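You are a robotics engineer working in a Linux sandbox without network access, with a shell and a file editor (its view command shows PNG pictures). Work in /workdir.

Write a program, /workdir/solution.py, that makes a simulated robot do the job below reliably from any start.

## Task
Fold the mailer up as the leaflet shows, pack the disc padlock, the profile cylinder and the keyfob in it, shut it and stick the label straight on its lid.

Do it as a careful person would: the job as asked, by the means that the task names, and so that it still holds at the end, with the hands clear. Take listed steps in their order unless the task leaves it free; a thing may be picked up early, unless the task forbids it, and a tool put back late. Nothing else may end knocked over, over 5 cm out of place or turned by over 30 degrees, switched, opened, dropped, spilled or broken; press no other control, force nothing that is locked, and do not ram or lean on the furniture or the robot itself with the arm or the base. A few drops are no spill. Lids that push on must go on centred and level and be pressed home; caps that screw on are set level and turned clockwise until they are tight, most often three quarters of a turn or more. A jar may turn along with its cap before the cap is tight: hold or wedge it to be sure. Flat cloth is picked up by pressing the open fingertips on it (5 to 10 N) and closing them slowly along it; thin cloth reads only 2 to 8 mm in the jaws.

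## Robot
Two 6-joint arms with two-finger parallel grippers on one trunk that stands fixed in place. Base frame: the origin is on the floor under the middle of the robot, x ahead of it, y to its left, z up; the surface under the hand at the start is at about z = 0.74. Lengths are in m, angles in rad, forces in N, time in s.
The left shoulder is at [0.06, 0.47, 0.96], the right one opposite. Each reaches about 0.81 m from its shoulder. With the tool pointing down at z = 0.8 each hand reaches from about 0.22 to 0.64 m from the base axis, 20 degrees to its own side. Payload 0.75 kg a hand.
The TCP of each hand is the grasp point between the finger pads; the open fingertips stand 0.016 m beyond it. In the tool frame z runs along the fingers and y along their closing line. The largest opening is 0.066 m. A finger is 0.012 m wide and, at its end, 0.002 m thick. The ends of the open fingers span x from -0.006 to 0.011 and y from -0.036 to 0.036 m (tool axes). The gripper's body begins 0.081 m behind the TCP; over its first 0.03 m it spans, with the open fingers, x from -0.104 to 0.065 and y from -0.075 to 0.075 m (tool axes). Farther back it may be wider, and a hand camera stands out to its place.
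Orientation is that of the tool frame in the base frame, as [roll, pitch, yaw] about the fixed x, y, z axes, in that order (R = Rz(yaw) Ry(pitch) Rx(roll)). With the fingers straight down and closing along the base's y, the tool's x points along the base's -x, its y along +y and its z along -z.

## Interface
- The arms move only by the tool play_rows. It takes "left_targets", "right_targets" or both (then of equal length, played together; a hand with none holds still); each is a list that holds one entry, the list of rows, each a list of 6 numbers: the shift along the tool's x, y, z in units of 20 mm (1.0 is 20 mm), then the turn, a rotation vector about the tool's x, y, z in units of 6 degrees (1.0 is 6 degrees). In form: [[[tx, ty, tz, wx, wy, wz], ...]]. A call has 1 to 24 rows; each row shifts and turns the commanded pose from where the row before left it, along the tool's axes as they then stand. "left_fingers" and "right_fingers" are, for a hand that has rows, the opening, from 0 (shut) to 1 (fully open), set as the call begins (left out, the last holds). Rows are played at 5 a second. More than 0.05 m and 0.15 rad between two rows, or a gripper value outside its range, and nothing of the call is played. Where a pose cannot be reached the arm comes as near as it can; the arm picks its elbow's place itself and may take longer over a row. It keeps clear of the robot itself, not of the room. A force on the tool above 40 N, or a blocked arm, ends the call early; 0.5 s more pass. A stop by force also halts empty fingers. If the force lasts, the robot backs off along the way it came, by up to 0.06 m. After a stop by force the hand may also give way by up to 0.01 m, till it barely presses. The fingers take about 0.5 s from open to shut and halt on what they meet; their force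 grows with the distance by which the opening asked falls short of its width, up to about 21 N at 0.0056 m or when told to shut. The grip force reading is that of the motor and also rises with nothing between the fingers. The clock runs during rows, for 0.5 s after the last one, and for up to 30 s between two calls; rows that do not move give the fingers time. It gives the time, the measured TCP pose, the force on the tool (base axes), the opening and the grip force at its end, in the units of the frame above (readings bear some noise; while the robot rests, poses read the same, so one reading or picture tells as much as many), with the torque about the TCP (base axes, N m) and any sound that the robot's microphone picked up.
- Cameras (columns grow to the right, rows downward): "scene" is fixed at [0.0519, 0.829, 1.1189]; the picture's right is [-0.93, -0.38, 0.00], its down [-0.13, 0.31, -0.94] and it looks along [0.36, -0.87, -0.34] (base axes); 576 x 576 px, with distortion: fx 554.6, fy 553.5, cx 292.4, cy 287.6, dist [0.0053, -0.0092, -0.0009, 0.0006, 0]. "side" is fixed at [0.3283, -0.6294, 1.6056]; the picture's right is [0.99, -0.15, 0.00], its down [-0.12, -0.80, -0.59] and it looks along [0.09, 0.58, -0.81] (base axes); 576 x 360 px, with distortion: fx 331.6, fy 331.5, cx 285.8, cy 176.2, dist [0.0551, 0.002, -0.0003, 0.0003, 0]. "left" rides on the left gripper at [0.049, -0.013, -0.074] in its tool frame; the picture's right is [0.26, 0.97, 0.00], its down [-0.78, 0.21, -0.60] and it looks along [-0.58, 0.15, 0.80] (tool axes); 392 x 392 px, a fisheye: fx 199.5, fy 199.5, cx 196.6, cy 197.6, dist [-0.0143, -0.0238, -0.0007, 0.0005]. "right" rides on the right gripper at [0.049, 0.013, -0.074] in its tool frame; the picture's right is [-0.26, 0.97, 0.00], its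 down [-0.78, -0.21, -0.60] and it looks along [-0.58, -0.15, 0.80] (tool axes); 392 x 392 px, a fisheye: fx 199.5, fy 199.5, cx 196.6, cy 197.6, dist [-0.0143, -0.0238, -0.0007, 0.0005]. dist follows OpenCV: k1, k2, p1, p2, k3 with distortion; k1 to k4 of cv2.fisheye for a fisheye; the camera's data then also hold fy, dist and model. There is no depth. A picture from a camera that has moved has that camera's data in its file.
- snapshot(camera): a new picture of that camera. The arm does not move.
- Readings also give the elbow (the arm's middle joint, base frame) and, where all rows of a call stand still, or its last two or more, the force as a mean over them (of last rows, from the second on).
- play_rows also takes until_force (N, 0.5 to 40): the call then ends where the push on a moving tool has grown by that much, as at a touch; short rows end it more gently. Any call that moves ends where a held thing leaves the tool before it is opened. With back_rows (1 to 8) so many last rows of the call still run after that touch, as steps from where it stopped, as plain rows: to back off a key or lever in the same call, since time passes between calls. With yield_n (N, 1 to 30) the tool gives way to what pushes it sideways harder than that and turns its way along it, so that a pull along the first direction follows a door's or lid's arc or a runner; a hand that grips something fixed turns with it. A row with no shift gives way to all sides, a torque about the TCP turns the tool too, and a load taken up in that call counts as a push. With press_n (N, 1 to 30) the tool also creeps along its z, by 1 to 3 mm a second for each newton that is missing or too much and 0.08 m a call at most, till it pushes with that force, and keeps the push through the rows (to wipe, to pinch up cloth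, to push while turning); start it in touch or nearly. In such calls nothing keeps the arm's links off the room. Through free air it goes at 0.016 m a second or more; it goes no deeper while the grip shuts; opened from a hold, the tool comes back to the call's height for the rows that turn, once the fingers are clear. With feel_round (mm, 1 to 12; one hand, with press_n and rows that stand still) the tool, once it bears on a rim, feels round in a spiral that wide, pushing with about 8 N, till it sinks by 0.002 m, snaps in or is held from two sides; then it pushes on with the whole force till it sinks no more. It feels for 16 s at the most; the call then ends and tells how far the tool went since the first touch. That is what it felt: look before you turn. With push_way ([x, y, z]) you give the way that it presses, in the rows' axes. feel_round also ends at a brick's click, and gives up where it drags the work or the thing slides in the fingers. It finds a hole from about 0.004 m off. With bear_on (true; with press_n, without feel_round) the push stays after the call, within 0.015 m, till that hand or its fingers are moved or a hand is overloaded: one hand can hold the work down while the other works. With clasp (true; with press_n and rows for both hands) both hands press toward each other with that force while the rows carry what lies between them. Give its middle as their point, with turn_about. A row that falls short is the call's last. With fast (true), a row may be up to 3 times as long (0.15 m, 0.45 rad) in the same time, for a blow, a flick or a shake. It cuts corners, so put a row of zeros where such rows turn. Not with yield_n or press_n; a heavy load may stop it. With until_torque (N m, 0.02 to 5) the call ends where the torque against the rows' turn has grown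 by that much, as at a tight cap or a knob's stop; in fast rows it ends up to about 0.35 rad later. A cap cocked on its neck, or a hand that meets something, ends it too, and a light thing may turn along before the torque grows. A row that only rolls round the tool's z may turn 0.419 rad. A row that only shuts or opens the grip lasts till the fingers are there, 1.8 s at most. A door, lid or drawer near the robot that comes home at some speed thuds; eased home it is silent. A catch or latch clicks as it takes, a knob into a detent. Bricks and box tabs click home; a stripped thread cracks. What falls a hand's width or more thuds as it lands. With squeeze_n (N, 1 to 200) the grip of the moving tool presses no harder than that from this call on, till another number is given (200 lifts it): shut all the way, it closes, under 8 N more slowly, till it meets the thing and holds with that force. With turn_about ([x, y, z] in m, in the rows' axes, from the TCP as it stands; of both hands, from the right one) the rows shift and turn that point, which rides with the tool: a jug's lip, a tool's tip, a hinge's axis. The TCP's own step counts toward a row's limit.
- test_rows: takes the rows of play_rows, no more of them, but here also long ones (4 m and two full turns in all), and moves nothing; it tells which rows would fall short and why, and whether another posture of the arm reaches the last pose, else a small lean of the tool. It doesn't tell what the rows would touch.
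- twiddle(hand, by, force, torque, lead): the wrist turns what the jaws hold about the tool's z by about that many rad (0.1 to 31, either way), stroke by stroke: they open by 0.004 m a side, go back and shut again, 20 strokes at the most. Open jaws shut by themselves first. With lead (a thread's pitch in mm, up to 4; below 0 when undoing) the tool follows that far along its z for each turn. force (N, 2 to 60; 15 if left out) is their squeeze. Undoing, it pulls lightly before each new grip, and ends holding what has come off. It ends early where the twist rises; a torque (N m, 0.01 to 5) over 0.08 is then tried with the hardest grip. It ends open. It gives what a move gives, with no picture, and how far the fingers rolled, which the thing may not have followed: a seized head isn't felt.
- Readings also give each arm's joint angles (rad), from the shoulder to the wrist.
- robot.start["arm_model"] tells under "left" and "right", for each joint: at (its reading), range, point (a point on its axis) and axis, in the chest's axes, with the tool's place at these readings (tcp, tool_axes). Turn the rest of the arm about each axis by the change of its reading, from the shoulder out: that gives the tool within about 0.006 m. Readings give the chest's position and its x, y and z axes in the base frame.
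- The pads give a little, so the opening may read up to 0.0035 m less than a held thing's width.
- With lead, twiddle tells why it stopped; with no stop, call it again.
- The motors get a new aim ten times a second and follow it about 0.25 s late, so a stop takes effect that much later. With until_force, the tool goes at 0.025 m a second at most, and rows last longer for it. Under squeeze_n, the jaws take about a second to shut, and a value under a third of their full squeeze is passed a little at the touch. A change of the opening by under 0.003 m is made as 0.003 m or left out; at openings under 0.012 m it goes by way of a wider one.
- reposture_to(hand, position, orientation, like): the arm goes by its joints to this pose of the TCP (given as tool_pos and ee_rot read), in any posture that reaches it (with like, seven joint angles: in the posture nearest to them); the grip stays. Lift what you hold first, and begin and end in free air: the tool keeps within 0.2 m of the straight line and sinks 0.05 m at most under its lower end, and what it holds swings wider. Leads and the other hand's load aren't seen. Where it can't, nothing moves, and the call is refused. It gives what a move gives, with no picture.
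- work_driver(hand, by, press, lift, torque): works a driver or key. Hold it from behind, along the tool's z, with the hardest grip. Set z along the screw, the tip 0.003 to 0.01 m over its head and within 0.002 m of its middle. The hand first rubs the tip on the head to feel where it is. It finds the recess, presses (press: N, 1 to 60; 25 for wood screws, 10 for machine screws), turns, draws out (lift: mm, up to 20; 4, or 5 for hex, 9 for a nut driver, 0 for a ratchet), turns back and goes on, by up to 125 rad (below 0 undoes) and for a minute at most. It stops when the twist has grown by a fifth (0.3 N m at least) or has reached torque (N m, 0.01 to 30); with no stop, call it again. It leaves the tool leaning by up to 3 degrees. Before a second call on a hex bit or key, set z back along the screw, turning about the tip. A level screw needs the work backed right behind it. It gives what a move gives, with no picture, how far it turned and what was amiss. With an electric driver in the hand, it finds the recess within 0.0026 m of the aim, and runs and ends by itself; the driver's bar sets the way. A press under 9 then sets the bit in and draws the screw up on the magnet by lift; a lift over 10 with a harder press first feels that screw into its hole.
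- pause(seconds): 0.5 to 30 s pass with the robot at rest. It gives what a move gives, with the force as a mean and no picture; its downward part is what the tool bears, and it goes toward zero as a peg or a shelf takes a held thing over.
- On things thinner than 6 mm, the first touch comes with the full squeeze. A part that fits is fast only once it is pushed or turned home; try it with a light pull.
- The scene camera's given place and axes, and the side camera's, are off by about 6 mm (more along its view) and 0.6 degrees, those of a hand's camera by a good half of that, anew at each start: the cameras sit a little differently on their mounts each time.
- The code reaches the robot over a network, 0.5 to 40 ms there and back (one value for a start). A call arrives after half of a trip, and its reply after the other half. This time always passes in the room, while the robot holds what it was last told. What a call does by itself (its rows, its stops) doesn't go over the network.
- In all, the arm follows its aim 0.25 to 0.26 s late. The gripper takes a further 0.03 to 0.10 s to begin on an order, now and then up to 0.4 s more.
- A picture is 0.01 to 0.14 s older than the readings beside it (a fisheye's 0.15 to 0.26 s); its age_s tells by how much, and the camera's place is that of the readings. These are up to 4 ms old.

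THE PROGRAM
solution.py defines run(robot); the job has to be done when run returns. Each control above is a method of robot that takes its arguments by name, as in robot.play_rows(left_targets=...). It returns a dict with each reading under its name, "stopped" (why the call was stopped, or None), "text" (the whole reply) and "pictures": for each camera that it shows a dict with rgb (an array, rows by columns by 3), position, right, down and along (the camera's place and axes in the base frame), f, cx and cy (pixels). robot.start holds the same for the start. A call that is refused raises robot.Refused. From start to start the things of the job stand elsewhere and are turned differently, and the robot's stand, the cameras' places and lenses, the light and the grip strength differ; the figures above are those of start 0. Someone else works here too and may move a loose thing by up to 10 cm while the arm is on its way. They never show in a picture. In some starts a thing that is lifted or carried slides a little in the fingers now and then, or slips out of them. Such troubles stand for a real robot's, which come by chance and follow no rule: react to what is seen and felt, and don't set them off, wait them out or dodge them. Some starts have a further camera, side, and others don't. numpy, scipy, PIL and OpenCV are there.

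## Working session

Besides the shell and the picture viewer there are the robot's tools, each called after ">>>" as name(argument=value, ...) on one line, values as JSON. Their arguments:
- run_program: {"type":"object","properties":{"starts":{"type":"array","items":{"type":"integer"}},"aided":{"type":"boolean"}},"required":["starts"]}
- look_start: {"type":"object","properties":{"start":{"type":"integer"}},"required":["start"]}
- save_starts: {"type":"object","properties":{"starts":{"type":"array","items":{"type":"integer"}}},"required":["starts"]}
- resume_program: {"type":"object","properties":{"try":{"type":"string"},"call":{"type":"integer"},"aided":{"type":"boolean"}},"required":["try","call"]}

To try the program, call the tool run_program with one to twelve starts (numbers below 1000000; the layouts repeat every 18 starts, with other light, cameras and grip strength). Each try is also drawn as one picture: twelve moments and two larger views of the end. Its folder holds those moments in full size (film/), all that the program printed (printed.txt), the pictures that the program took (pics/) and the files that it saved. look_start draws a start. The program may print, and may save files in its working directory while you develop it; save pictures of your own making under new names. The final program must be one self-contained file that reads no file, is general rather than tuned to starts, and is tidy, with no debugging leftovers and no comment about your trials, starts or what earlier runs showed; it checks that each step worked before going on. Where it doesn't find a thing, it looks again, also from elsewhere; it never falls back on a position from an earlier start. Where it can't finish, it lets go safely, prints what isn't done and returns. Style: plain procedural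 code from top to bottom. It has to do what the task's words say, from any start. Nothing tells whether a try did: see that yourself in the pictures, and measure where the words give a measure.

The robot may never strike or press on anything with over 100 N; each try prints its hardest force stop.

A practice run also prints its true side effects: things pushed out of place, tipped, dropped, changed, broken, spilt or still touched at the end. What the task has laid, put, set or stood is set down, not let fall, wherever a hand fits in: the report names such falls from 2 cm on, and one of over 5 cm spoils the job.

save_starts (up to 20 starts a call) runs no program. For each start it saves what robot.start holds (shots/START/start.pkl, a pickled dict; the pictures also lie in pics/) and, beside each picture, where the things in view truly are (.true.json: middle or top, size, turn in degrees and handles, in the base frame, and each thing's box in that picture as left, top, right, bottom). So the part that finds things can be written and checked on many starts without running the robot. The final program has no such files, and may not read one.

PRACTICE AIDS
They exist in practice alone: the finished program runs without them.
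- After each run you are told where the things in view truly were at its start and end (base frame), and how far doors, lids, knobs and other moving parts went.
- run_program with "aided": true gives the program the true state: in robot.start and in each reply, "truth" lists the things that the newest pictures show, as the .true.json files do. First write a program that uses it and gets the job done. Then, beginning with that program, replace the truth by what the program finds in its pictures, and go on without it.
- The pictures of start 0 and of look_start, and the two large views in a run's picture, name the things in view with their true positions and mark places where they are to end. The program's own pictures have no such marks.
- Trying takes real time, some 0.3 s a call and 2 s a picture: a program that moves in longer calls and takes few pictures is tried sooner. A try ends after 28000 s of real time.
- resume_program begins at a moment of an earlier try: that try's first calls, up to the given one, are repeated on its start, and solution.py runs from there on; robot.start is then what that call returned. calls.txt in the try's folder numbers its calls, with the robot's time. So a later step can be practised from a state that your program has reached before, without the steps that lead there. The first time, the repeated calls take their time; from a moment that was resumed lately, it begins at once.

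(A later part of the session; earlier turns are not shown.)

```bash
cd /workdir/src; cat f_fold.py
```

```text
# ---------------------------------------------------------------- folding the tray

ASTRIDE = 0.03


def take_card(hand, T, bend=1, opening=0.04):
    """Come along the fingers astride the card and pinch it; backs off where they shut on nothing."""
    travel(hand, drawn_back(T, 0.07), bend)
    go({hand: drawn_back(T, 0.04)}, {hand: opening})
    go({hand: T})
    if pinch(hand, T):
        return True
    release(hand, opening)
    return False


def release(hand, opening=0.03):
    T = aim(hand)
    go({hand: T})
    go({hand: T}, {hand: opening}, rest=1)
    go({hand: drawn_back(T, 0.07)})


def take_flap(name, x, edge, T, held_at):
    """Flick a flap on the left off the table and pinch it, while the right hand holds the blank down."""
    hold('right', *held_at)
    flick('left', name, x, edge, facing('left', 0, 0, 16), {name: 1}, 80)
    scoop('left', name, x, edge, T)
    if pinch('left', T):
        return True
    release('left', OPENING)
    let_go('right')
    return False


def raise_back_wall(hand):
    """Lead the lid by its wing far over the base, so that the back wall springs back to upright."""
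    grip = ('left wing', 195, 125, 1, ('back', 'lid', 'left wing'))
    if angle('back') < 15:
        path = steer(*grip, [(88, 0, 0, 50), (88, 40, 0, 35), (88, 88, 0, 15), (88, 44, 0, 25)])
        if not take_flap('left wing', 200, 150.6, path[0], (155, 65, 35)):
            return
        let_go('right')
        hold('right', -20, 60, 30)
        go({hand: path})
        let_go('right')
        start = (88, 44, 0, 25)
    else:
        start = (88, *map(angle, grip[4]))
        if not take_card(hand, steer(*grip, [start])[0], -1):
            return
    hold('right', -15, 168, 40)
    go({hand: steer(*grip, [start, (88, 90, 0, 10), (88, 130, 0, -12), (88, 153, 0, -28)])})
    wait(25)
    tell('top') #dbg
    go({hand: steer(*grip, [(88, 153, 0, -28), (88, 130, 3, -12), (88, 98, 18, 0), (88, 88, 8, 5)])})
    release(hand, 0.04)
    let_go('right')
    for name, degrees in (('back', 82), ('lid', 7), ('left wing', 4), ('left back ear', -8), ('right back ear', -8)):
        expect(name, degrees, 4)


def raise_front_wall(hand):
    """Lead the front wall by its ear far over the base."""
    grip = ('left front ear', -106, 130, -1, ('front', 'left front ear'))
    if angle('front') < 25:
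        path = steer(*grip, [(90, 0, 50), (110, 40, 30), (130, 80, 0)])
        if not take_flap('left front ear', -95, 158.4, path[0], (-22, 22, 24, 0, 0, 170)):
            return
        go({hand: path[:-1]})
        let_go('right')
    elif not take_card(hand, steer(*grip, [(130, *map(angle, grip[4]))])[0], -1):
        return
    hold('right', -15, 178, 40)
    path = steer(*grip, [(130, 92, -10), (120, 110, -30), (110, 130, -40), (100, 150, -40)])
    go({hand: steer(*grip, [(130, 80, 0), (130, 92, -10)])[:-1] + path})
    insist(hand, path[-1])
    wait(25)
    tell('top') #dbg
    go({hand: path[::-1]})
    release(hand, 0.04)
    let_go('right')
    for name, degrees in (('front', 84), ('left front ear', -6), ('right front ear', -6)):
        expect(name, degrees, 4)


def grip_front(hand, degrees, y=50, force=14):
    """Pinch the front wall from above and press the mailer to the table by it."""
    R = facing(hand, 90, 0, 35)
    found, held = (placed(R, on_panel('front', {'front': a}, -108, SIDE[hand] * y)) for a in (angle('front'), degrees))
    if not take_card(hand, found):
        return False
    go({hand: [held, (held, -UP * force)]})
    return True


def grip_back_ear(hand):
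    """Draw the back wall upright by its ear, and press the mailer to the table by it."""
    name = hand + ' back ear'
    frames = [panel_frames({'back': a, name: 90})[name] for a in np.linspace(angle('back'), 89, 4)]
    upright = placed(facing(hand, 180, 26, -3), apply(frames[-1], np.array([106, SIDE[hand] * 138, 0]) * MM))
    path = [frame @ inv(frames[-1]) @ upright for frame in frames]
    if take_card(hand, path[0]):
        go({hand: path[1:] + [(path[-1], -UP * 12)]})
        expect('back', 89, 3)


def fold_back_ear(hand):
    name, path = hand + ' back ear', []
    for degrees, z, heading, back, out in between([(-33, 32, 90, 7, 56), (35, 30, 75, 20, 55), (80, 26, 60, 34, 46),
                                                   (120, 22, 45, 42, 33), (163, 18, 45, 42, 32)], 12):
        R = facing(hand, heading, back, out)
        push = panel_frames({name: degrees})[name][:3, 2]
        path.append(placed(R, on_panel(name, {name: degrees}, 61.5 + z, SIDE[hand] * 146, -1.5), leading(R, push)))
    hold(OTHER[hand], -15, 170, 42)
    travel(hand, nudge(drawn_back(path[0], 0.07), UP * 0.04), -1)
    go({hand: [drawn_back(path[0], 0.03), path[0]]}, {hand: 0})
    go({hand: path})
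    insist(hand, path[-1])
    wait(2)
    go({hand: [path[-2], path[-3], drawn_back(path[-3], 0.11)]})
    let_go(OTHER[hand])
    expect(name, 90, 6)


def fold_front_ear(hand):
    name, R = hand + ' front ear', facing(hand, 0, 5, 12)
    path = [placed(R, on_panel(name, {'front': 85, name: degrees}, -118, SIDE[hand] * 138, -12) - UP * 0.008)
            for degrees, in between([(-25,), (172,)], 12)]
    if not grip_front(OTHER[hand], 85):
        return
    travel(hand, nudge(path[0], UP * 0.07))
    go({hand: nudge(path[0], UP * 0.03)}, {hand: 0})
    go({hand: path})
    wait(2)
    go({hand: path[::-1][:8] + [nudge(path[-9], UP * 0.06)]})
    release(OTHER[hand])
    expect(name, 90, 6)


def side_panels(hand):
    return [hand + name for name in (' outer wall', ' wall top', ' inner wall')]


def start_side(hand):
    """Tip the tray to get under the flat side wall, and bend that up so that it stays off the table."""
    s, holder, chain = SIDE[hand], OTHER[hand], side_panels(hand)
    if not grip_front(holder, 88):
        return
    flat, held = angle(chain[0]) < 12, aim(holder)
    first = (s * 95, 0, 25, 25) if flat else (s * 97, angle(chain[0]), 10, 15)
    path = steer(chain[2], -38, s * 222, -s, chain, [first, (s * 100, 45, 15, 15), (s * 105, 85, 8, 8)])
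    if flat:
        go({holder: nudge(held, UP * 0.02 + box()[:3, 0] * 0.004)}, step=0.008)
        scoop(hand, chain[2], -38, 243, path[0])
        go({holder: [held, (held, -UP * 17)]}, step=0.005)
        go({hand: path[0]})
    if pinch(hand, path[0]) if flat else take_card(hand, path[0], 1, OPENING):
        go({hand: path})
        tell('top') #dbg
        go({hand: path[::-1][:7]})
        for name, degrees in zip(chain, (40, 4, 8)):
            expect(name, degrees, 6)
    release(hand, 0.04)
    release(holder)


def over_side(hand, y, z, heading=180, out=0):
    """The pose with the inner fingertip there and the jaws across the side wall."""
    R = facing(hand, heading, 0, out)
    return placed(R, spot(hand, -28, y, z), finger_towards(R, -SIDE[hand] * box()[:3, 1], ASTRIDE + 0.002))


def rolling_path(hand):
    """A finger's way against the straight side wall, till that stands upright with its inner half nearly level."""
    s, (outer, top, inner), path = SIDE[hand], side_panels(hand), []
    for a, b, heading, out in between([(27, 10, 135, 22), (52, 20, 145, 20), (70, 60, 165, 14)]):
        R = facing(hand, heading, 0, out)
        tip = finger_towards(R, -s * box()[:3, 1], ASTRIDE + 0.002)
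        path.append(against(inner, {outer: a, top: b / 2, inner: b / 2}, -28, s * 243, 30, R, tip, 23))
    return path + [over_side(hand, *stage) for stage in between([(94, 94, 170, 12), (85, 87, 176, 10), (79, 80, 180, 8)], 6)]


def righting_path(hand):
    """The way of the jaws astride a side wall that was rolled before and has sprung back."""
    s, outer, path = SIDE[hand], hand + ' outer wall', []
    for lean, in between([(np.clip(96 - angle(outer), 15, 48),), (0,)], 6):
        R = facing(hand, 180 - 1.2 * lean, 0.2 * lean, 0.75 * lean)
        tip = finger_towards(R, s * box()[:3, 1], ASTRIDE)
        path.append(placed(R, on_panel(outer, {outer: 90 - lean}, -28, s * 155, -2), tip))
    return path


def roll_side(hand):
    """Push the side wall up and over the ears; bend its top from close by, which later drives its tabs into their slots."""
    holder, (outer, top, inner), outward = OTHER[hand], side_panels(hand), SIDE[hand] * box()[:3, 1]
    first, sprung, S['clicks'] = angle(holder + ' outer wall') < 80, angle(top) + angle(inner) > 50, 0
    if first and sprung:
        grip_back_ear(holder)
        release(holder)
    if not grip_front(holder, 88, 33, 18):
        return
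    path = righting_path(hand) if sprung else rolling_path(hand)
    ready = nudge(path[0], outward * 0.006)
    travel(hand, nudge(ready, UP * 0.08 + outward * 0.02))
    go({hand: ready}, {hand: ASTRIDE})
    if push_through(hand, path + path[-1:]):
        go({hand: (aim(hand), S['force'][hand] * [0.5, 0.5, 1]), holder: (aim(holder), -UP * 14)})
        tell('level') #dbg
        if first:
            release(holder)
            grip_back_ear(holder)
        stages = [(77, 70, 180, 8), (76, 62, 180, 4), (76, 52, 180, 0), (76, 40, 180, 0), (80, 28, 180, 0)][2 * sprung:]
        if go({hand: [(over_side(hand, *stage), -UP * 4) for stage in stages]}, step=0.004) and arrived(hand, 0.012):
            tell('astride') #dbg
            wait(15)
            seat_tabs(hand)
    for name, degrees in zip(side_panels(hand), (90, 80, 100) if S['clicks'] else (50, 50, 60)):
        expect(name, degrees, 0 if S['clicks'] else 8)
    for name in (hand + ' front ear', hand + ' back ear'):
        expect(name, 90, 0 if S['clicks'] else 4)
    release(hand, ASTRIDE)
    release(holder)


def seat_tabs(hand):
    """Squeeze the rolled wall so that its tabs cross the floor, then drag them down, lightly and hard, into their slots."""
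    T = placed(facing(hand, 180, 0, 0), spot(hand, -28, 100, 15))
    for opening in (ASTRIDE, 0.016):
        go({hand: T}, {hand: opening})
        go({hand: [T, nudge(T, UP * 0.003), nudge(T, UP * 0.007)]}, {hand: 0}, rest=3)
        show(hand); tell('squeezed') #dbg
        if not 0.006 < width(hand) < 0.012:
            return
        squeezed = where(hand)
        go({hand: squeezed}, {hand: 0}, rest=1, squeeze_n=6)
        for depth, squeeze, push in ((0.004, 6, 8), (0.009, 18, 22)):
            if not S['clicks']:
                go({hand: (nudge(squeezed, -UP * depth), -UP * push)}, {hand: 0}, rest=1, squeeze_n=squeeze)
                show(hand, S['clicks']); tell('dragged') #dbg
        go({hand: (where(hand), -UP * 2)}, {hand: 0.0105}, rest=3)
        go({hand: where(hand)}, {hand: 0.016}, rest=1, squeeze_n=200)
        show(hand, S['clicks']); tell('opened') #dbg
        if S['clicks']:
            return


def press_side(hand):
    """Press on the rolled wall's top till its tabs have clicked all the way home."""
    T = placed(facing(hand, 90, 20, 0), spot(hand, -3, 97, 71))
    travel(hand, nudge(T, UP * 0.03))
    go({hand: nudge(T, UP * 0.008)}, {hand: 0}, rest=2)
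    for force in (19, 24, 28, 32):
        go({hand: [T, (T, -UP * force)]}, step=0.004, rest=1)
        show(hand, S['clicks']) #dbg
        go({hand: [T, nudge(T, UP * 0.008)]})
        if S['clicks'] >= 2:
            break
    go({hand: nudge(T, UP * 0.04)})
    for name in (side_panels(hand) + [hand + ' front ear', hand + ' back ear']) * (S['clicks'] > 0):
        expect(name, 90, 0)
    tell('pressed') #dbg
    return S['clicks'] > 0


def seen_folded(hand, name, least, choices):
    """Look at the panel from both sides; True where it stands at that angle at least."""
    pictures = look(hand, name=name, choices=choices), look(OTHER[hand])
    fits = np.concatenate([picture['fits'][name] for picture in pictures])
    check(name, fits) #dbg
    if angle(name) < least or fits.sum() < 0.45 * len(fits): RETRY.append(name) #dbg
    return angle(name) >= least and fits.sum() >= 0.45 * len(fits)


def fold(step, hand, name, least):
    """Do a folding step till its panel is seen to stay folded."""
    for _ in range(4):
        step(hand)
        if seen_folded(hand, name, least, [{name: degrees} for degrees in (0, 18, 36, 54, 72, 90)]):
            return True
    return False


def lock_side(hand):
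    shapes = [dict(zip(side_panels(hand), degrees)) for degrees in ((40, 4, 8), (45, 18, 30), (35, 20, 65), (50, 50, 60), (90, 72, 106))]
    for _ in range(5):
        roll_side(hand)
        if seen_folded(hand, hand + ' outer wall', 75, shapes):
            if press_side(hand):
                return True
            seen_folded(hand, hand + ' outer wall', 75, shapes)
    return False
```

```bash
cd /workdir/src; cat a_geo.py b_model.py c_arm.py
```

```text
import numpy as np
import cv2
from scipy.spatial.transform import Rotation

HANDS = ('left', 'right')
SIDE = {'left': 1, 'right': -1}
OTHER = {'left': 'right', 'right': 'left'}
TABLE = 0.74
CARD = 0.003
MM = 0.001
UP = np.array([0.0, 0.0, 1.0])
S = {}


# ---------------------------------------------------------------- geometry

def turn(vector):
    return cv2.Rodrigues(np.asarray(vector, float))[0]


def rot(axis, degrees):
    return turn(np.radians(degrees) * np.eye(3)['xyz'.index(axis)])


def rotvec(R):
    return Rotation.from_matrix(R).as_rotvec()


def pose(p, R=np.eye(3)):
    T = np.eye(4)
    T[:3, :3], T[:3, 3] = R, p
    return T


def inv(T):
    return pose(-T[:3, :3].T @ T[:3, 3], T[:3, :3].T)


def apply(T, points):
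    return np.asarray(points) @ T[:3, :3].T + T[:3, 3]


def gap(A, B):
    """Shift and turn from pose A to pose B, in base axes."""
    return np.r_[B[:3, 3] - A[:3, 3], rotvec(B[:3, :3] @ A[:3, :3].T)]


def nudge(T, step):
    step = np.r_[step, np.zeros(6 - len(step))]
    return pose(T[:3, 3] + step[:3], turn(step[3:]) @ T[:3, :3])


def blend(A, B, t):
    return nudge(A, t * gap(A, B))


def unit(v):
    return v / (np.linalg.norm(v, axis=-1, keepdims=True) + 1e-12)


def nearest_rotation(M):
    u, _, v = np.linalg.svd(M)
    return u @ v


def inside(polygon, points):
    hit = np.zeros(points.shape[:-1], bool)
    x, y = points[..., 0], points[..., 1]
    for a, b in zip(polygon, np.roll(polygon, -1, 0)):
        if a[1] != b[1]:
            hit ^= ((a[1] > y) != (b[1] > y)) & (x < a[0] + (y - a[1]) * (b[0] - a[0]) / (b[1] - a[1]))
    return hit


# ---------------------------------------------------------------- the mailer
# Its frame lies under the middle of the base, x towards the lid, y to the left. Outlines are in mm on the flat blank.

def mirror_x(points):
    return [(-x, y) for x, y in points[::-1]]


def mirror_y(points):
    return [(x, -y) for x, y in points[::-1]]


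def make_panels():
    """name: (parent, point on the crease, axis of the crease, outline)"""
    ear = [(65, 100), (127, 100), (124.4, 133.8), (110.7, 158.4), (68.5, 158.4), (65, 155)]
    wing = [(131.5, 92), (243, 92), (222, 150.6), (183, 150.6), (165.5, 139.7), (149, 126), (137.3, 110.5)]
    tuck = [(309.6, 70), (306.3, 78.3), (300.5, 84.7), (290, 88), (248.3, 88)]
    front = [(-61.5, 100), (-128.5, 100), (-128.5, 12), (-120, 8)]
    panels = {
        'base': (None, (0, 0), (0, 0), [(-61.5, -103.2), (61.5, -103.2), (61.5, 103.2), (-61.5, 103.2)]),
        'back': ('base', (61.5, 0), (0, -1), [(61.5, -100), (128.6, -100), (128.6, 100), (61.5, 100)]),
        'front': ('base', (-61.5, 0), (0, 1), front + [(-117.5, 0)] + mirror_y(front)),
        'lid': ('back', (128.6, 0), (0, -1), [(128.6, -92), (248.3, -92), (248.3, 92), (128.6, 92)]),
        'tuck': ('lid', (248.3, 0), (0, -1), tuck + mirror_y(tuck)),
    }
    for side, s in SIDE.items():
        for name, parent, y, outline in (
                ('outer wall', 'base', 103.2, [(-62.6, 103.2), (62.6, 103.2), (62.6, 172), (-62.6, 172)]),
                ('wall top', side + ' outer wall', 170.2, [(-58.4, 170.2), (58.4, 170.2), (58.4, 177), (-58.4, 177)]),
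                ('inner wall', side + ' wall top', 177, [(-58.4, 177), (58.4, 177), (55.4, 243), (-55.4, 243)]),
                ('back ear', 'back', 100, ear), ('front ear', 'front', 100, mirror_x(ear)), ('wing', 'lid', 92, wing)):
            panels[side + ' ' + name] = (parent, (0, s * y), (s, 0), outline if s > 0 else mirror_y(outline))
    return {n: (parent, np.r_[point, 0] * MM, np.r_[axis, 0.0], np.array(outline) * MM)
            for n, (parent, point, axis, outline) in panels.items()}


PANELS = make_panels()
NAMES = list(PANELS)
SLOTS = np.array([(x, y) for x in (-32.3, 32.3) for y in (-97.5, 97.5)]) * MM

# What is estimated: per arm six joint offsets and a shift of its foot, the mailer's x, y and yaw, and its fold angles.
OFFSETS = {'left': slice(0, 6), 'right': slice(9, 15)}
FOOT = {'left': slice(6, 9), 'right': slice(15, 18)}
PLACE = slice(18, 21)
FOLD = {name: 21 + i for i, name in enumerate(NAMES)}


def box():
    x, y, yaw = S['x'][PLACE]
    return pose([x, y, TABLE], turn(yaw * UP))


def angle(name):
    return float(np.degrees(S['x'][FOLD[name]]))


def panel_frames(changed={}):
    """For each panel, the pose that takes points of the flat blank's middle plane to the base frame."""
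    frames = {}
    for name, (parent, point, axis, _) in PANELS.items():
        R = turn(np.radians(changed.get(name, angle(name))) * axis)
        frames[name] = frames[parent] @ pose(point - R @ point, R) if parent else box() @ pose(UP * CARD / 2)
    return frames


def believe(index, value, spread):
    S['x'][index] = value
    S['P'][index, :] = S['P'][:, index] = 0
    S['P'][index, index] = np.diag(np.square(spread)) if np.ndim(spread) else spread ** 2


def expect(name, degrees, spread):
    believe(FOLD[name], np.radians(degrees), np.radians(spread))


def may_have_slid(distance):
    S['P'][PLACE, PLACE] += np.diag([distance, distance, distance / 0.12]) ** 2


# ---------------------------------------------------------------- the arms
# The joints are soft, so each command is set ahead of the aim by what friction, weight and a wanted push take up.

USED = [0, 1, 3, 4, 5, 6]
RUB = np.array([2.4, 3.0, 3.0, 2.3, 3.8, 3.0]) / 1000
RUB_PER_LOAD = np.array([0, 1.25, 1.1, 2.5, 0, 0]) / 1000
SAG = np.array([0, 2.05, 2.0, 9.2, 4.5, 5.0]) / 1000
STIFFNESS = np.array([43, 265, 227, 78, 37, 10.4])
DOWN = np.diag([-1.0, 1.0, -1.0])
TIP = np.array([4, 0, 16]) * MM
OPENING = 0.066
NO_FORCE = np.zeros(3)


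def learn_arm(model):
    shoulder_height = UP * S['now']['chest position'][2]
    return {'at': np.array(model['at'])[USED], 'range': np.array(model['range'])[USED],
            'point': np.array(model['point'])[USED] + shoulder_height, 'axis': unit(np.array(model['axis'])[USED]),
            'tool': pose(model['tcp'] + shoulder_height, nearest_rotation(np.array(model['tool_axes']).T))}


def forward(hand, q):
    """Tool pose, its Jacobian and the joints' places."""
    arm, T, points, axes = S['arm'][hand], np.eye(4), [], []
    for point, axis, change in zip(arm['point'], arm['axis'], q - arm['at']):
        points.append(apply(T, point))
        axes.append(T[:3, :3] @ axis)
        R = turn(axis * change)
        T = T @ pose(point - R @ point, R)
    T, points, axes = T @ arm['tool'], np.array(points), np.array(axes)
    return T, np.r_[np.cross(axes, T[:3, 3] - points).T, axes.T], points


def inverse(hand, T, q):
    """Joint angles near q for the pose T, and by how much they miss it."""
    limits = S['arm'][hand]['range']
    for _ in range(40):
        A, J, _ = forward(hand, q)
        miss = gap(A, T)
        if np.abs(miss).max() < 2e-5:
            break
        step = np.linalg.solve(J.T @ J + 1e-5 * np.eye(6), J.T @ miss)
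        q = np.clip(q + step * min(1, 0.4 / np.abs(step).max()), limits[:, 0], limits[:, 1])
    return q, np.linalg.norm(miss[:3]) + 0.1 * np.linalg.norm(miss[3:])


def weight_torques(hand, q):
    T, J, points = forward(hand, q)
    torques = np.zeros(6)
    for centre, count, weight in ((points[2], 2, 7.85), (points[4], 4, 6.87), (apply(T, [-0.01, 0, -0.1]), 6, 8.83)):
        torques[:count] += weight * np.cross(J[3:, :count].T, centre - points[:count]) @ UP * -1
    return torques


def reading(hand):
    return pose(S['now'][hand + '_tool_pos'], Rotation.from_euler('xyz', S['now'][hand + '_ee_rot']).as_matrix())


def read_joints(hand):
    return inverse(hand, reading(hand), np.array(S['now'][hand + '_joint angles'])[USED])[0]


def width(hand):
    return S['now'][hand + '_gripper_width']


def true_pose(hand, q):
    return nudge(forward(hand, q + S['x'][OFFSETS[hand]])[0], S['x'][FOOT[hand]])


def true_joints(hand, T, q):
    offsets = S['x'][OFFSETS[hand]]
    q, miss = inverse(hand, nudge(T, -S['x'][FOOT[hand]]), q + offsets)
    return q - offsets, miss


def where(hand):
    return true_pose(hand, read_joints(hand))


def aim(hand):
    return true_pose(hand, S['q'][hand])


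def take_over(hand, commanded):
    """Go on from where the hand stands, with its command at this pose."""
    q = S['q'][hand] = read_joints(hand)
    torques = weight_torques(hand, q)
    lead = inverse(hand, commanded, q)[0] + SAG * torques - q
    S['commanded'][hand], S['force'][hand] = commanded, NO_FORCE
    S['way'][hand] = np.clip(lead / (RUB + RUB_PER_LOAD * abs(torques)), -1, 1)


def repose(hand, q, halvings=2):
    """Go to a posture by the joints, in shorter moves where it is refused; False where the robot stopped short."""
    T = forward(hand, q)[0]
    trace('repose', hand, q) #dbg
    try:
        S['now'] = S['robot'].reposture_to(hand=hand, position=T[:3, 3].tolist(), like=np.insert(q, 2, 0).tolist(),
                                           orientation=Rotation.from_matrix(T[:3, :3]).as_euler('xyz').tolist())
    except S['robot'].Refused:
        note('refused', hand, q) #dbg
        return halvings > 0 and all(repose(hand, stop, halvings - 1) for stop in ((S['q'][hand] + q) / 2, q))
    trace('played') #dbg
    take_over(hand, reading(hand) if S['now']['stopped'] else T)
    return not S['now']['stopped']


def posture(hand, T, bend=1):
    """Joint angles for a pose, with the wrist bent down (1) or up (-1)."""
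    found = []
    for twist in (-2, 0, 2):
        for roll in (-2, 0, 2):
            q, miss = true_joints(hand, T, np.array([0.6, 0.5, 1.7, twist, 0.8 * bend, roll]))
            found.append((round(miss, 3), q[4] * bend < 0, tuple(q)))
    return np.array(min(found)[2])


def column(hand, q):
    """Postures that lead from this one up, till the hand is clear of the standing lid; drawn in where the arm is too short."""
    T, _, points = forward(hand, q)
    rise, postures, inward = max(0, 1.29 - points[4][2]), [q], unit((points[1] - points[4]) * [1, 1, 0])
    for height in np.linspace(0, rise, int(rise / 0.13) + 2)[1:]:
        for distance in np.arange(0, 0.2, 0.02):
            q, miss = inverse(hand, nudge(T, UP * height + inward * distance), postures[-1])
            if miss < 0.001 and q[2] > 0.5:
                postures.append(q)
                break
    return postures


def withdraw(hand):
    for q in column(hand, S['q'][hand])[1:]:
        repose(hand, q)


def travel(hand, T, bend=1):
    """Go to a pose in free air by the joints; longer ways lead up, across and down."""
    postures = column(hand, posture(hand, T, bend))
    if abs(postures[0] - S['q'][hand]).max() < 0.3 and repose(hand, postures[0]):
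        return
    for _ in range(2):
        withdraw(hand)
        if all(repose(hand, q) for q in postures[::-1]):
            return
    raise RuntimeError('the way of the %s arm is blocked' % hand)


def stand_by(hand):
    travel(hand, pose([0.36, SIDE[hand] * 0.3, 1.0], DOWN))


def subdivide(paths, step, turn_step):
    """Cut the hands' paths of (pose, force) into equally many steps."""
    count = max(len(path) for path in paths.values())
    paths = {hand: path + path[-1:] * (count - len(path)) for hand, path in paths.items()}
    fine = {hand: [] for hand in paths}
    for k in range(1, count):
        pairs = {hand: (*path[k - 1], *path[k]) for hand, path in paths.items()}
        changes = [np.r_[gap(A, B), g - f].reshape(3, 3) for A, f, B, g in pairs.values()]
        n = max(1, int(np.ceil((np.linalg.norm(changes, axis=2) / [step, turn_step, 2.5]).max())))
        for hand, (A, f, B, g) in pairs.items():
            fine[hand] += [(blend(A, B, t), f + t * (g - f)) for t in np.arange(1, n + 1) / n]
    return fine


def row(A, B):
    D = inv(A) @ B
    return np.r_[D[:3, 3] / 0.02, np.degrees(rotvec(D[:3, :3])) / 6].tolist()


def command_for(hand, T, force):
    """The next command on the hand's way, for it to be at T and push with that force at its fingertips."""
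    q, miss = true_joints(hand, T, S['q'][hand])
    trace('reach', hand, T, q, miss) #dbg
    torques, J = weight_torques(hand, q), forward(hand, q + S['x'][OFFSETS[hand]])[1]
    S['way'][hand] = np.clip(S['way'][hand] + (q - S['q'][hand]) / 0.001, -1, 1)
    S['q'][hand], S['force'][hand] = q, force
    push = J.T @ np.r_[force, np.cross(T[:3, :3] @ TIP, force)] / STIFFNESS
    return forward(hand, q + S['way'][hand] * (RUB + RUB_PER_LOAD * abs(torques)) - SAG * torques + push)[0]


def go(paths, fingers={}, step=0.03, rest=0, **options):
    """Move the hands along their paths of true poses, or of (pose, force); False where the robot stopped short."""
    paths = {hand: [(aim(hand), S['force'][hand])] + [point if isinstance(point, tuple) else (point, NO_FORCE)
                                                      for point in (path if isinstance(path, list) else [path])]
             for hand, path in paths.items()}
    commands = {hand: [(T, NO_FORCE) for T in [S['commanded'][hand]] + [command_for(hand, *point) for point in path]]
                for hand, path in subdivide(paths, step, 0.11).items()}
    commands = {hand: [S['commanded'][hand]] + [T for T, _ in path + path[-1:] * rest]
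                for hand, path in subdivide(commands, 0.049, 0.148).items()}
    for first in range(0, len(next(iter(commands.values()))) - 1, 24):
        arguments = dict(options)
        for hand, path in commands.items():
            part = path[first:first + 25]
            arguments[hand + '_targets'] = [[row(A, B) for A, B in zip(part, part[1:])]]
            S['commanded'][hand] = part[-1]
            if hand in fingers:
                arguments[hand + '_fingers'] = float(np.clip(fingers[hand] / OPENING, 0, 1))
        S['now'] = S['robot'].play_rows(**arguments)
        S['clicks'] += S['now']['text'].count('click')
        trace('played') #dbg
        if S['now']['stopped'] or 'out of reach' in S['now']['text']:
            for hand in HANDS:
                take_over(hand, reading(hand))
            return False
    return True


def facing(hand, heading=0, back=0, out=0):
    """Fingers down, the camera looking to the lid (heading 0) or across the mailer (90), the wrist leant back and out."""
    s = SIDE[hand]
    return box()[:3, :3] @ rot('x', -s * out) @ rot('y', -back) @ rot('z', -s * heading) @ DOWN


def spot(hand, x, y, z):
    """A point in mm in the mailer's frame, y counted towards that hand's side."""
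    return apply(box(), np.array([x, SIDE[hand] * y, z]) * MM)


def placed(R, target, point=TIP):
    return pose(target - R @ point, R)
```

```bash
cd /workdir/src; cat d_see.py
```

```text
# ---------------------------------------------------------------- the hand cameras

def block(*layers):
    """Corners of a convex part from layers (z, x from, x to, y from, y to) in mm."""
    return np.array([(x, y, z) for z, x0, x1, y0, y1 in layers for x in (x0, x1) for y in (y0, y1)]) * MM


FINGER = [block((16, -1.5, 9.5, 0, 1), (-36, -20, 20, 5, 23)),
          block((-36, -20, 20, 5, 23), (-44, -24, 27.5, 6, 27), (-56, -28, 28.5, 7, 27), (-70, -24, 22, 7, 27))]
FINGER_EDGES = [((9.1, 0.37, 16), (15.6, 14.13, -16), -1, 16), ((6.6, 0, 16), (1.55, 0, 16), 1, 4),
                ((-2.6, 0.4, 11.5), (-21.25, 5.57, -40), 1, 16)]
PALM = [block((-66, -25, 35, -72, 72), (-95, -35, 38, -72, 72)), block((-88, -98, -62, -22, 22), (-130, -106, -66, -22, 22)),
        block((-110, -70, 0, -15, 15), (-130, -70, 0, -15, 15)), block((-68, 38, 60, -27, 27), (-92, 35, 65, -27, 27)),
        block((-95, -24, 24, -24, 24), (-230, -24, 24, -24, 24))]


def finger_parts(opening):
    return [(part + [0, opening / 2, 0]) * [1, s, 1] for part in FINGER for s in (1, -1)]


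def camera_pose(picture):
    return pose(picture['position'], nearest_rotation(np.stack([picture[k] for k in ('right', 'down', 'along')], 1)))


def pixels(picture, camera, points):
    Q = apply(inv(camera), points)
    radius, k = np.hypot(Q[..., 0], Q[..., 1]) + 1e-12, picture['dist']
    t = np.minimum(np.arctan2(radius, Q[..., 2]), 1.5)
    scale = t * (1 + k[0] * t ** 2 + k[1] * t ** 4 + k[2] * t ** 6 + k[3] * t ** 8) / radius
    return Q[..., :2] * scale[..., None] * [picture['f'], picture['fy']] + [picture['cx'], picture['cy']]


def sample(image, uv):
    flat = uv.reshape(1, -1, 2).astype(np.float32)
    parts = [cv2.remap(image, flat[:, i:i + 30000], None, cv2.INTER_LINEAR)[0] for i in range(0, flat.shape[1], 30000)]
    return np.concatenate(parts).reshape(uv.shape[:-1] + image.shape[2:])


def picture_of(hand):
    picture = dict(S['robot'].snapshot(camera=hand)['pictures'][hand])
    picture.update(hand=hand, q=read_joints(hand), opening=width(hand),
                   other=(read_joints(OTHER[hand]), width(OTHER[hand])))
    S['mount'].setdefault(hand, inv(reading(hand)) @ camera_pose(picture))
    trace('picture', picture) #dbg
    return picture


def camera_of(picture):
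    return true_pose(picture['hand'], picture['q']) @ S['mount'][picture['hand']]


def clear_view(picture):
    """Mask of the pixels that neither hand hides."""
    hand, mask = picture['hand'], np.zeros(picture['rgb'].shape[:2], np.uint8)
    cv2.circle(mask, (int(picture['cx']), int(picture['cy'])), 205, 1, -1)
    mask[352:] = 0
    other = inv(true_pose(hand, picture['q'])) @ true_pose(OTHER[hand], picture['other'][0])
    parts = finger_parts(picture['opening']) + [apply(other, part) for part in finger_parts(picture['other'][1]) + PALM]
    t = np.linspace(0, 1, 5)[:, None, None, None]
    for part in parts:
        uv = pixels(picture, S['mount'][hand], (part[:, None] * t + part[None] * (1 - t)).reshape(-1, 3))
        if (np.linalg.norm(uv - [picture['cx'], picture['cy']], axis=1) < 215).any():
            cv2.fillConvexPoly(mask, cv2.convexHull(uv.astype(np.int32)), 0)
    return cv2.erode(mask, np.ones((7, 7), np.uint8), borderValue=0)


def warmth_and_shade(picture):
    """Two images, each relative to the light nearby: red over blue, which is high on card, and brightness."""
    image = cv2.GaussianBlur(picture['rgb'].astype(np.float32), (0, 0), 0.7)
    light = cv2.GaussianBlur(image.mean(2), (0, 0), 12) + 20
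    return 150 * (image[..., 0] - 0.85 * image[..., 2]) / light, 150 * image.mean(2) / light


def find_edges(image, mask, uv, normals, reach, either_way=False):
    """How far along its normal each point has the image's best fall, and how strong that is."""
    steps = np.arange(-reach - 1.5, reach + 1.6, 0.5)
    line = uv[:, None] + steps[:, None] * normals[:, None]
    values = sample(image, line)
    fall, steps = (values[:, :-4] - values[:, 4:]) * sample(mask, line)[:, 2:-2], steps[2:-2]
    fall = abs(fall) if either_way else fall
    k = (fall * np.exp(-0.5 * (steps / reach) ** 2))[:, 1:-1].argmax(1) + 1
    before, best, after = (fall[np.arange(len(k)), k + i] for i in (-1, 0, 1))
    offsets = steps[k] + np.clip(0.25 * (after - before) / np.maximum(2 * best - before - after, 1e-3), -0.5, 0.5)
    return offsets, np.where(abs(offsets) < reach, best, 0)


def across(picture, camera, points, tangents):
    """Pixels of points on edges, the edges' normals there, and how a point's motion moves it along that normal."""
    uv = pixels(picture, camera, points)
    slopes = np.stack([pixels(picture, camera, points + step * 1e-5) - uv for step in np.eye(3)], -1) / 1e-5
    along = np.einsum('nij,nj->ni', slopes, tangents)
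    normals = unit(np.c_[along[:, 1], -along[:, 0]])
    return uv, normals, np.einsum('ni,nij->nj', normals, slopes)


def robust_step(J, offsets, prior, away, noise):
    """Least squares step that shrugs off stray edges; 'away' is how far the estimate already lies from the prior's mean."""
    step = np.zeros(J.shape[1])
    for scale in (4, 2, 1, 1):
        weights = 1 / (1 + ((offsets - J @ step) / (noise * scale)) ** 2) / (2 * noise) ** 2
        normal = (J.T * weights) @ J
        covariance = np.linalg.solve(np.eye(len(step)) + prior @ normal, prior)
        step = covariance @ (J.T @ (weights * (offsets + J @ away))) - away
    return step, covariance


def fit_mount(hand, pictures):
    """Find how the camera sits on the hand from the outline of its own fingers against the card."""
    given, shift = S['mount'][hand], np.zeros(6)
    for reach in (20, 12, 8, 5, 3, 2):
        camera, rows, offsets = nudge(given, shift), [], []
        for picture in pictures:
            image = cv2.GaussianBlur(-picture['rgb'][..., 0].astype(np.float32), (0, 0), 0.7)
            for s in (1, -1):
                for a, b, sign, count in FINGER_EDGES:
                    a, b = ((np.array(p) * MM + [0, picture['opening'] / 2, 0]) * [1, s, 1] for p in (a, b))
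                    points = np.linspace(a, b, count + 1)[1:]
                    uv, normals, slopes = across(picture, camera, points, np.tile(-s * sign * (b - a), (count, 1)))
                    found, strength = find_edges(image, np.ones(image.shape, np.uint8), uv, normals, reach)
                    rows.append(-np.c_[slopes, np.cross(points - camera[:3, 3], slopes)][strength > 35])
                    offsets.append(found[strength > 35])
        prior = np.diag([0.004] * 3 + [0.004] * 3) ** 2
        shift += robust_step(np.concatenate(rows), np.concatenate(offsets), prior, shift, max(0.25, reach / 8))[0]
    S['mount'][hand] = nudge(given, shift)


def make_rim():
    """Points along the panels' outlines and the slots: panel, place, outward normal, and whether it is a slot."""
    rim = []
    for i, name in enumerate(NAMES):
        outline = PANELS[name][3]
        for a, b in zip(outline, np.roll(outline, -1, 0)):
            count, along = max(1, int(np.linalg.norm(b - a) / 0.004)), unit(b - a)
            rim += [np.r_[i, a + (b - a) * (k + 0.5) / count, along[1], -along[0], 0] for k in range(count)]
    for slot in SLOTS:
        for s in (1, -1):
            rim += [np.r_[0, slot + [x * MM, s * 0.0024], 0, -s, 1] for x in (-9, -4.5, 0, 4.5, 9)]
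            rim += [np.r_[0, slot + [s * 0.0128, 0], -s, 0, 1]] * 2
    return np.array(rim)


RIM = make_rim()
WIDE = (25, 13, 8, 5, 3, 2)


def card_along(frames, eye, points, own):
    """How far from the eye, as a share of the way to each point, the first panel other than the point's own lies."""
    nearest = np.full(len(points), np.inf)
    for i, name in enumerate(NAMES):
        back = inv(frames[name])
        start, ends = apply(back, eye), apply(back, points)
        for face in (-CARD / 2, CARD / 2):
            share = (start[2] - face) / (start[2] - ends[:, 2] + 1e-12)
            hit = (share > 0) & (own != i) & inside(PANELS[name][3], start + share[:, None] * (ends - start))
            nearest[hit] = np.minimum(nearest[hit], share[hit])
    return nearest


def visible_edges(eye):
    """The mailer's edges as seen from the eye: panel, point, direction (card on its one side), and whether card lies behind."""
    frames, own, slot = panel_frames(), RIM[:, 0].astype(int), RIM[:, 5] > 0
    T = np.array([frames[name] for name in NAMES])[own]
    points = T[:, :3, 3] + np.einsum('nij,nj->ni', T[:, :3, :2], RIM[:, 1:3])
    outward = np.einsum('nij,nj->ni', T[:, :3, :2], RIM[:, 3:5])
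    near_face = T[:, :3, 2] * np.sign(((eye - points) * T[:, :3, 2]).sum(1))[:, None]
    far_edge = (((points - eye) * outward).sum(1) > 0) | slot
    tangents = np.cross(outward, near_face)
    points = points + near_face * np.where(far_edge, CARD / 2, -CARD / 2)[:, None]
    distance = np.linalg.norm(points - eye, axis=1)
    beside = unit(np.cross(eye - points, tangents))
    hidden = card_along(frames, eye, points, own) < 1 - 0.005 / distance
    behind = (np.minimum(*(card_along(frames, eye, points + beside * k, own) for k in (0.0012, 0.004))) - 1) * distance
    keep = ~hidden & (slot | (behind > 0.012))
    return own[keep], points[keep], tangents[keep], (np.isfinite(behind) & ~slot)[keep]


def fit_mailer(picture, reaches):
    """Correct the arm's, the mailer's and the folds' estimates by one picture; gives the share of the edges that fit."""
    hand, count = picture['hand'], len(S['x'])
    (warmth, shade), mask = warmth_and_shade(picture), clear_view(picture)
    start, wobble = S['x'].copy(), np.zeros(6)
    prior = np.diag(np.r_[np.zeros(count), [0.0008] * 3, [0.003] * 3] ** 2)
    prior[:count, :count] = S['P']
    for reach in reaches:
        camera, frames = nudge(camera_of(picture), wobble), panel_frames()
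        own, points, tangents, on_card = visible_edges(camera[:3, 3])
        uv, normals, slopes = across(picture, camera, points, tangents)
        offsets, strength = np.where(on_card, find_edges(shade, mask, uv, normals, reach, True), find_edges(warmth, mask, uv, normals, reach))
        seen = sample(mask, uv) > 0
        J = np.zeros((len(points), count + 6))
        J[:, count:] = -np.c_[slopes, np.cross(points - camera[:3, 3], slopes)]
        T, joint_motion, _ = forward(hand, picture['q'] + S['x'][OFFSETS[hand]])
        J[:, OFFSETS[hand]] = -np.c_[slopes, np.cross(points - T[:3, 3], slopes)] @ joint_motion
        J[:, FOOT[hand]] = -slopes
        J[:, PLACE] = np.c_[slopes[:, :2], np.cross(points - box()[:3, 3], slopes)[:, 2]]
        for i, name in enumerate(NAMES):
            while name != 'base':
                parent, point, axis, _ = PANELS[name]
                arms = points[own == i] - apply(frames[name], point)
                J[own == i, FOLD[name]] = np.cross(arms, slopes[own == i]) @ frames[name][:3, :3] @ axis
                name = parent
        good = seen & (strength > np.where(on_card, 5, 9))
        step, covariance = robust_step(J[good], offsets[good], prior, np.r_[S['x'] - start, wobble], max(0.4, reach / 6))
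        S['x'] += step[:count]
        wobble += step[count:]
    S['P'] = (covariance + covariance.T)[:count, :count] / 2
    fits = good & (abs(offsets - J @ step) < 1.2)
    trace('fit', picture, uv, seen, fits, on_card, mask, wobble) #dbg
    picture['fits'] = {name: fits[seen & (J[:, FOLD[name]] != 0)] for name in NAMES}
    return fits[seen & ~on_card].mean() if (seen & ~on_card).any() else 0.0


def square(half, step):
    ticks = np.arange(-round(half / step), round(half / step) + 1) * step
    return np.stack(np.meshgrid(ticks, ticks, indexing='ij'), -1)


def from_above(picture, points, z):
    """The picture's colours at these points of a level plane, and whether they are in sight."""
    uv = pixels(picture, camera_of(picture), np.dstack([points, np.full(points.shape[:2], z)]))
    return sample(picture['rgb'].astype(np.float32), uv), sample(clear_view(picture), uv) > 0


def covered(picture, outlines):
    """Mask, at half the picture's size, of what these flat outlines cover."""
    camera, mask = camera_of(picture), np.zeros(np.array(picture['rgb'].shape[:2]) // 2, np.uint8)
    for outline in outlines:
        rim = np.linspace(outline, np.roll(outline, -1, 0), 8, endpoint=False, axis=1).reshape(-1, 3)
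        cv2.fillPoly(mask, [np.int32((pixels(picture, camera, rim) - 0.5) * 8)], 1, shift=4)
    return mask


def silhouette(picture):
    return covered(picture, [PANELS[name][3] @ T[:3, :2].T + T[:3, 3] for name, T in panel_frames().items()])


def card_votes(picture):
    """For each pixel over the table: 1 where card is seen, -1 where something else is, 0 where it is out of sight."""
    logs = cv2.resize(np.log(picture['rgb'] + np.float32(10)), None, fx=0.5, fy=0.5, interpolation=cv2.INTER_AREA)
    warmth = logs[..., 0] - logs[..., 2]
    seen = covered(picture, [np.array([(0.05, -0.6, TABLE), (0.75, -0.6, TABLE), (0.75, 0.6, TABLE), (0.05, 0.6, TABLE)])])
    seen &= clear_view(picture)[::2, ::2]
    return np.where(warmth > np.percentile(warmth[seen > 0], 12) + 0.23, 1, -1) * seen


def search_mailer(pictures, turns):
    """Move the mailer's estimate to where its silhouette matches best, setting out from each of these turns."""
    votes, start, found = [card_votes(picture) for picture in pictures], S['x'][PLACE].copy(), []

    def rated(place):
        S['x'][PLACE] = place
        return (sum((seen * silhouette(picture)).sum() for seen, picture in zip(votes, pictures)), *place)

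    for degrees in turns:
        best = rated(start + [0, 0, np.radians(degrees)])
        for step in (0.032, 0.016, 0.008, 0.004):
            moves = np.r_[np.eye(3), -np.eye(3)] * [step, step, step * 5]
            while (better := max(rated(best[1:] + move) for move in moves))[0] > best[0]:
                best = better
        found.append(best)
    believe(PLACE, max(found)[1:], [0.02, 0.02, 0.08])


def still_picture(hand, T):
    go({hand: T}, {hand: OPENING}, rest=2)
    return picture_of(hand)


def fit_best(picture, reaches, least=0.5, name='base', choices=()):
    """Fit the mailer to the picture, trying these other folds where the panel isn't found; forget it where too little fits."""
    before, results = (S['x'], S['P']), []
    for changed in ({}, *choices):
        S['x'], S['P'] = (part.copy() for part in before)
        for panel, degrees in changed.items():
            expect(panel, degrees, 10)
        share = fit_mailer(picture, WIDE if changed else reaches)
        fits = picture['fits'][name]
        trace('share', picture['hand'], share, changed, fits) #dbg
        results.append((share + (fits.sum() + 2) / (len(fits) + 5), share, picture['fits'], S['x'], S['P']))
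        if not changed and share >= least and fits.sum() >= 0.55 * len(fits):
            break
    _, share, picture['fits'], *after = max(results, key=lambda result: result[0])
    S['x'], S['P'] = after if share >= least else before
    return share >= least


def look(hand, x=-25, y=200, z=110, name='base', choices=(), far=False):
    """Measure the mailer from beside it; where it isn't as it was left, search for it, and from higher up."""
    for index in FOLD.values():
        if S['P'][index, index] > 0:
            S['P'][index, index] += np.radians(3) ** 2
    may_have_slid(0.006)
    for attempt in range(3):
        T = placed(facing(hand, 90, -5, 0), spot(hand, x, y + 25 * attempt, z + 60 * attempt))
        travel(hand, T)
        picture = still_picture(hand, T)
        if attempt:
            search_mailer([picture], (-20, 0, 20))
        if fit_best(picture, WIDE if far or attempt else WIDE[1:], 0.65 - 0.1 * attempt, name, choices):
            return picture
    raise RuntimeError('the mailer is not seen in the shape it should have')


def calibrate():
    """Find the flat blank, and by its outline how the cameras sit and how far the arms' readings are off."""
    for height, y in ((0.99, 0.17), (1.05, 0.22)):
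        for hand in sorted(HANDS, key=lambda hand: SIDE[hand] * reading(hand)[1, 3]):
            repose(hand, posture(hand, pose([0.33, SIDE[hand] * y, height], DOWN)))
        S['x'][PLACE] = 0.3, 0, 0
        search_mailer([picture_of(hand) for hand in HANDS], range(-45, 46, 15))
        go({hand: pose([0.36, s * 0.3, 0.95], DOWN) for hand, s in SIDE.items()})
        if all([calibrate_arm(hand) for hand in HANDS]):
            return True
    return False


def calibrate_arm(hand):
    middle, s, pictures = box()[:3, 3], SIDE[hand], []
    middle[1] = s * max(s * middle[1], -0.07)
    for x, y, z, heading, out, opening in ((80, 50, 190, 0, 10, 66), (100, 100, 150, 90, 0, 66), (60, 130, 80, 90, 30, 33), (60, 160, 80, 0, 35, 66)):
        T = pose(middle + np.array([x, s * y, z]) * MM, box()[:3, :3].T @ facing(hand, heading, 0, out))
        go({hand: T}, {hand: opening * MM}, rest=2)
        pictures.append(picture_of(hand))
    go({hand: [nudge(T, UP * 0.05), pose([0.38, s * 0.25, 0.92], DOWN)]})
    fit_mount(hand, pictures)
    return sum(fit_best(picture, WIDE[1:] if k > 1 else (30, *WIDE)) for k, picture in enumerate(pictures)) >= 3


def begin(robot):
    spread = np.r_[np.radians([1, 0.4, 0.4, 3, 2, 2.5]), 0.008, 0.004, 0.001]
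    S.update(robot=robot, now=robot.start, q={}, commanded={}, way={}, force={}, mount={}, items={}, clicks=0,
             x=np.zeros(21 + len(NAMES)), P=np.diag(np.r_[spread, spread, np.zeros(3 + len(NAMES))] ** 2))
    S['arm'] = {hand: learn_arm(robot.start['arm_model'][hand]) for hand in HANDS}
    for hand in HANDS:
        take_over(hand, reading(hand))
```

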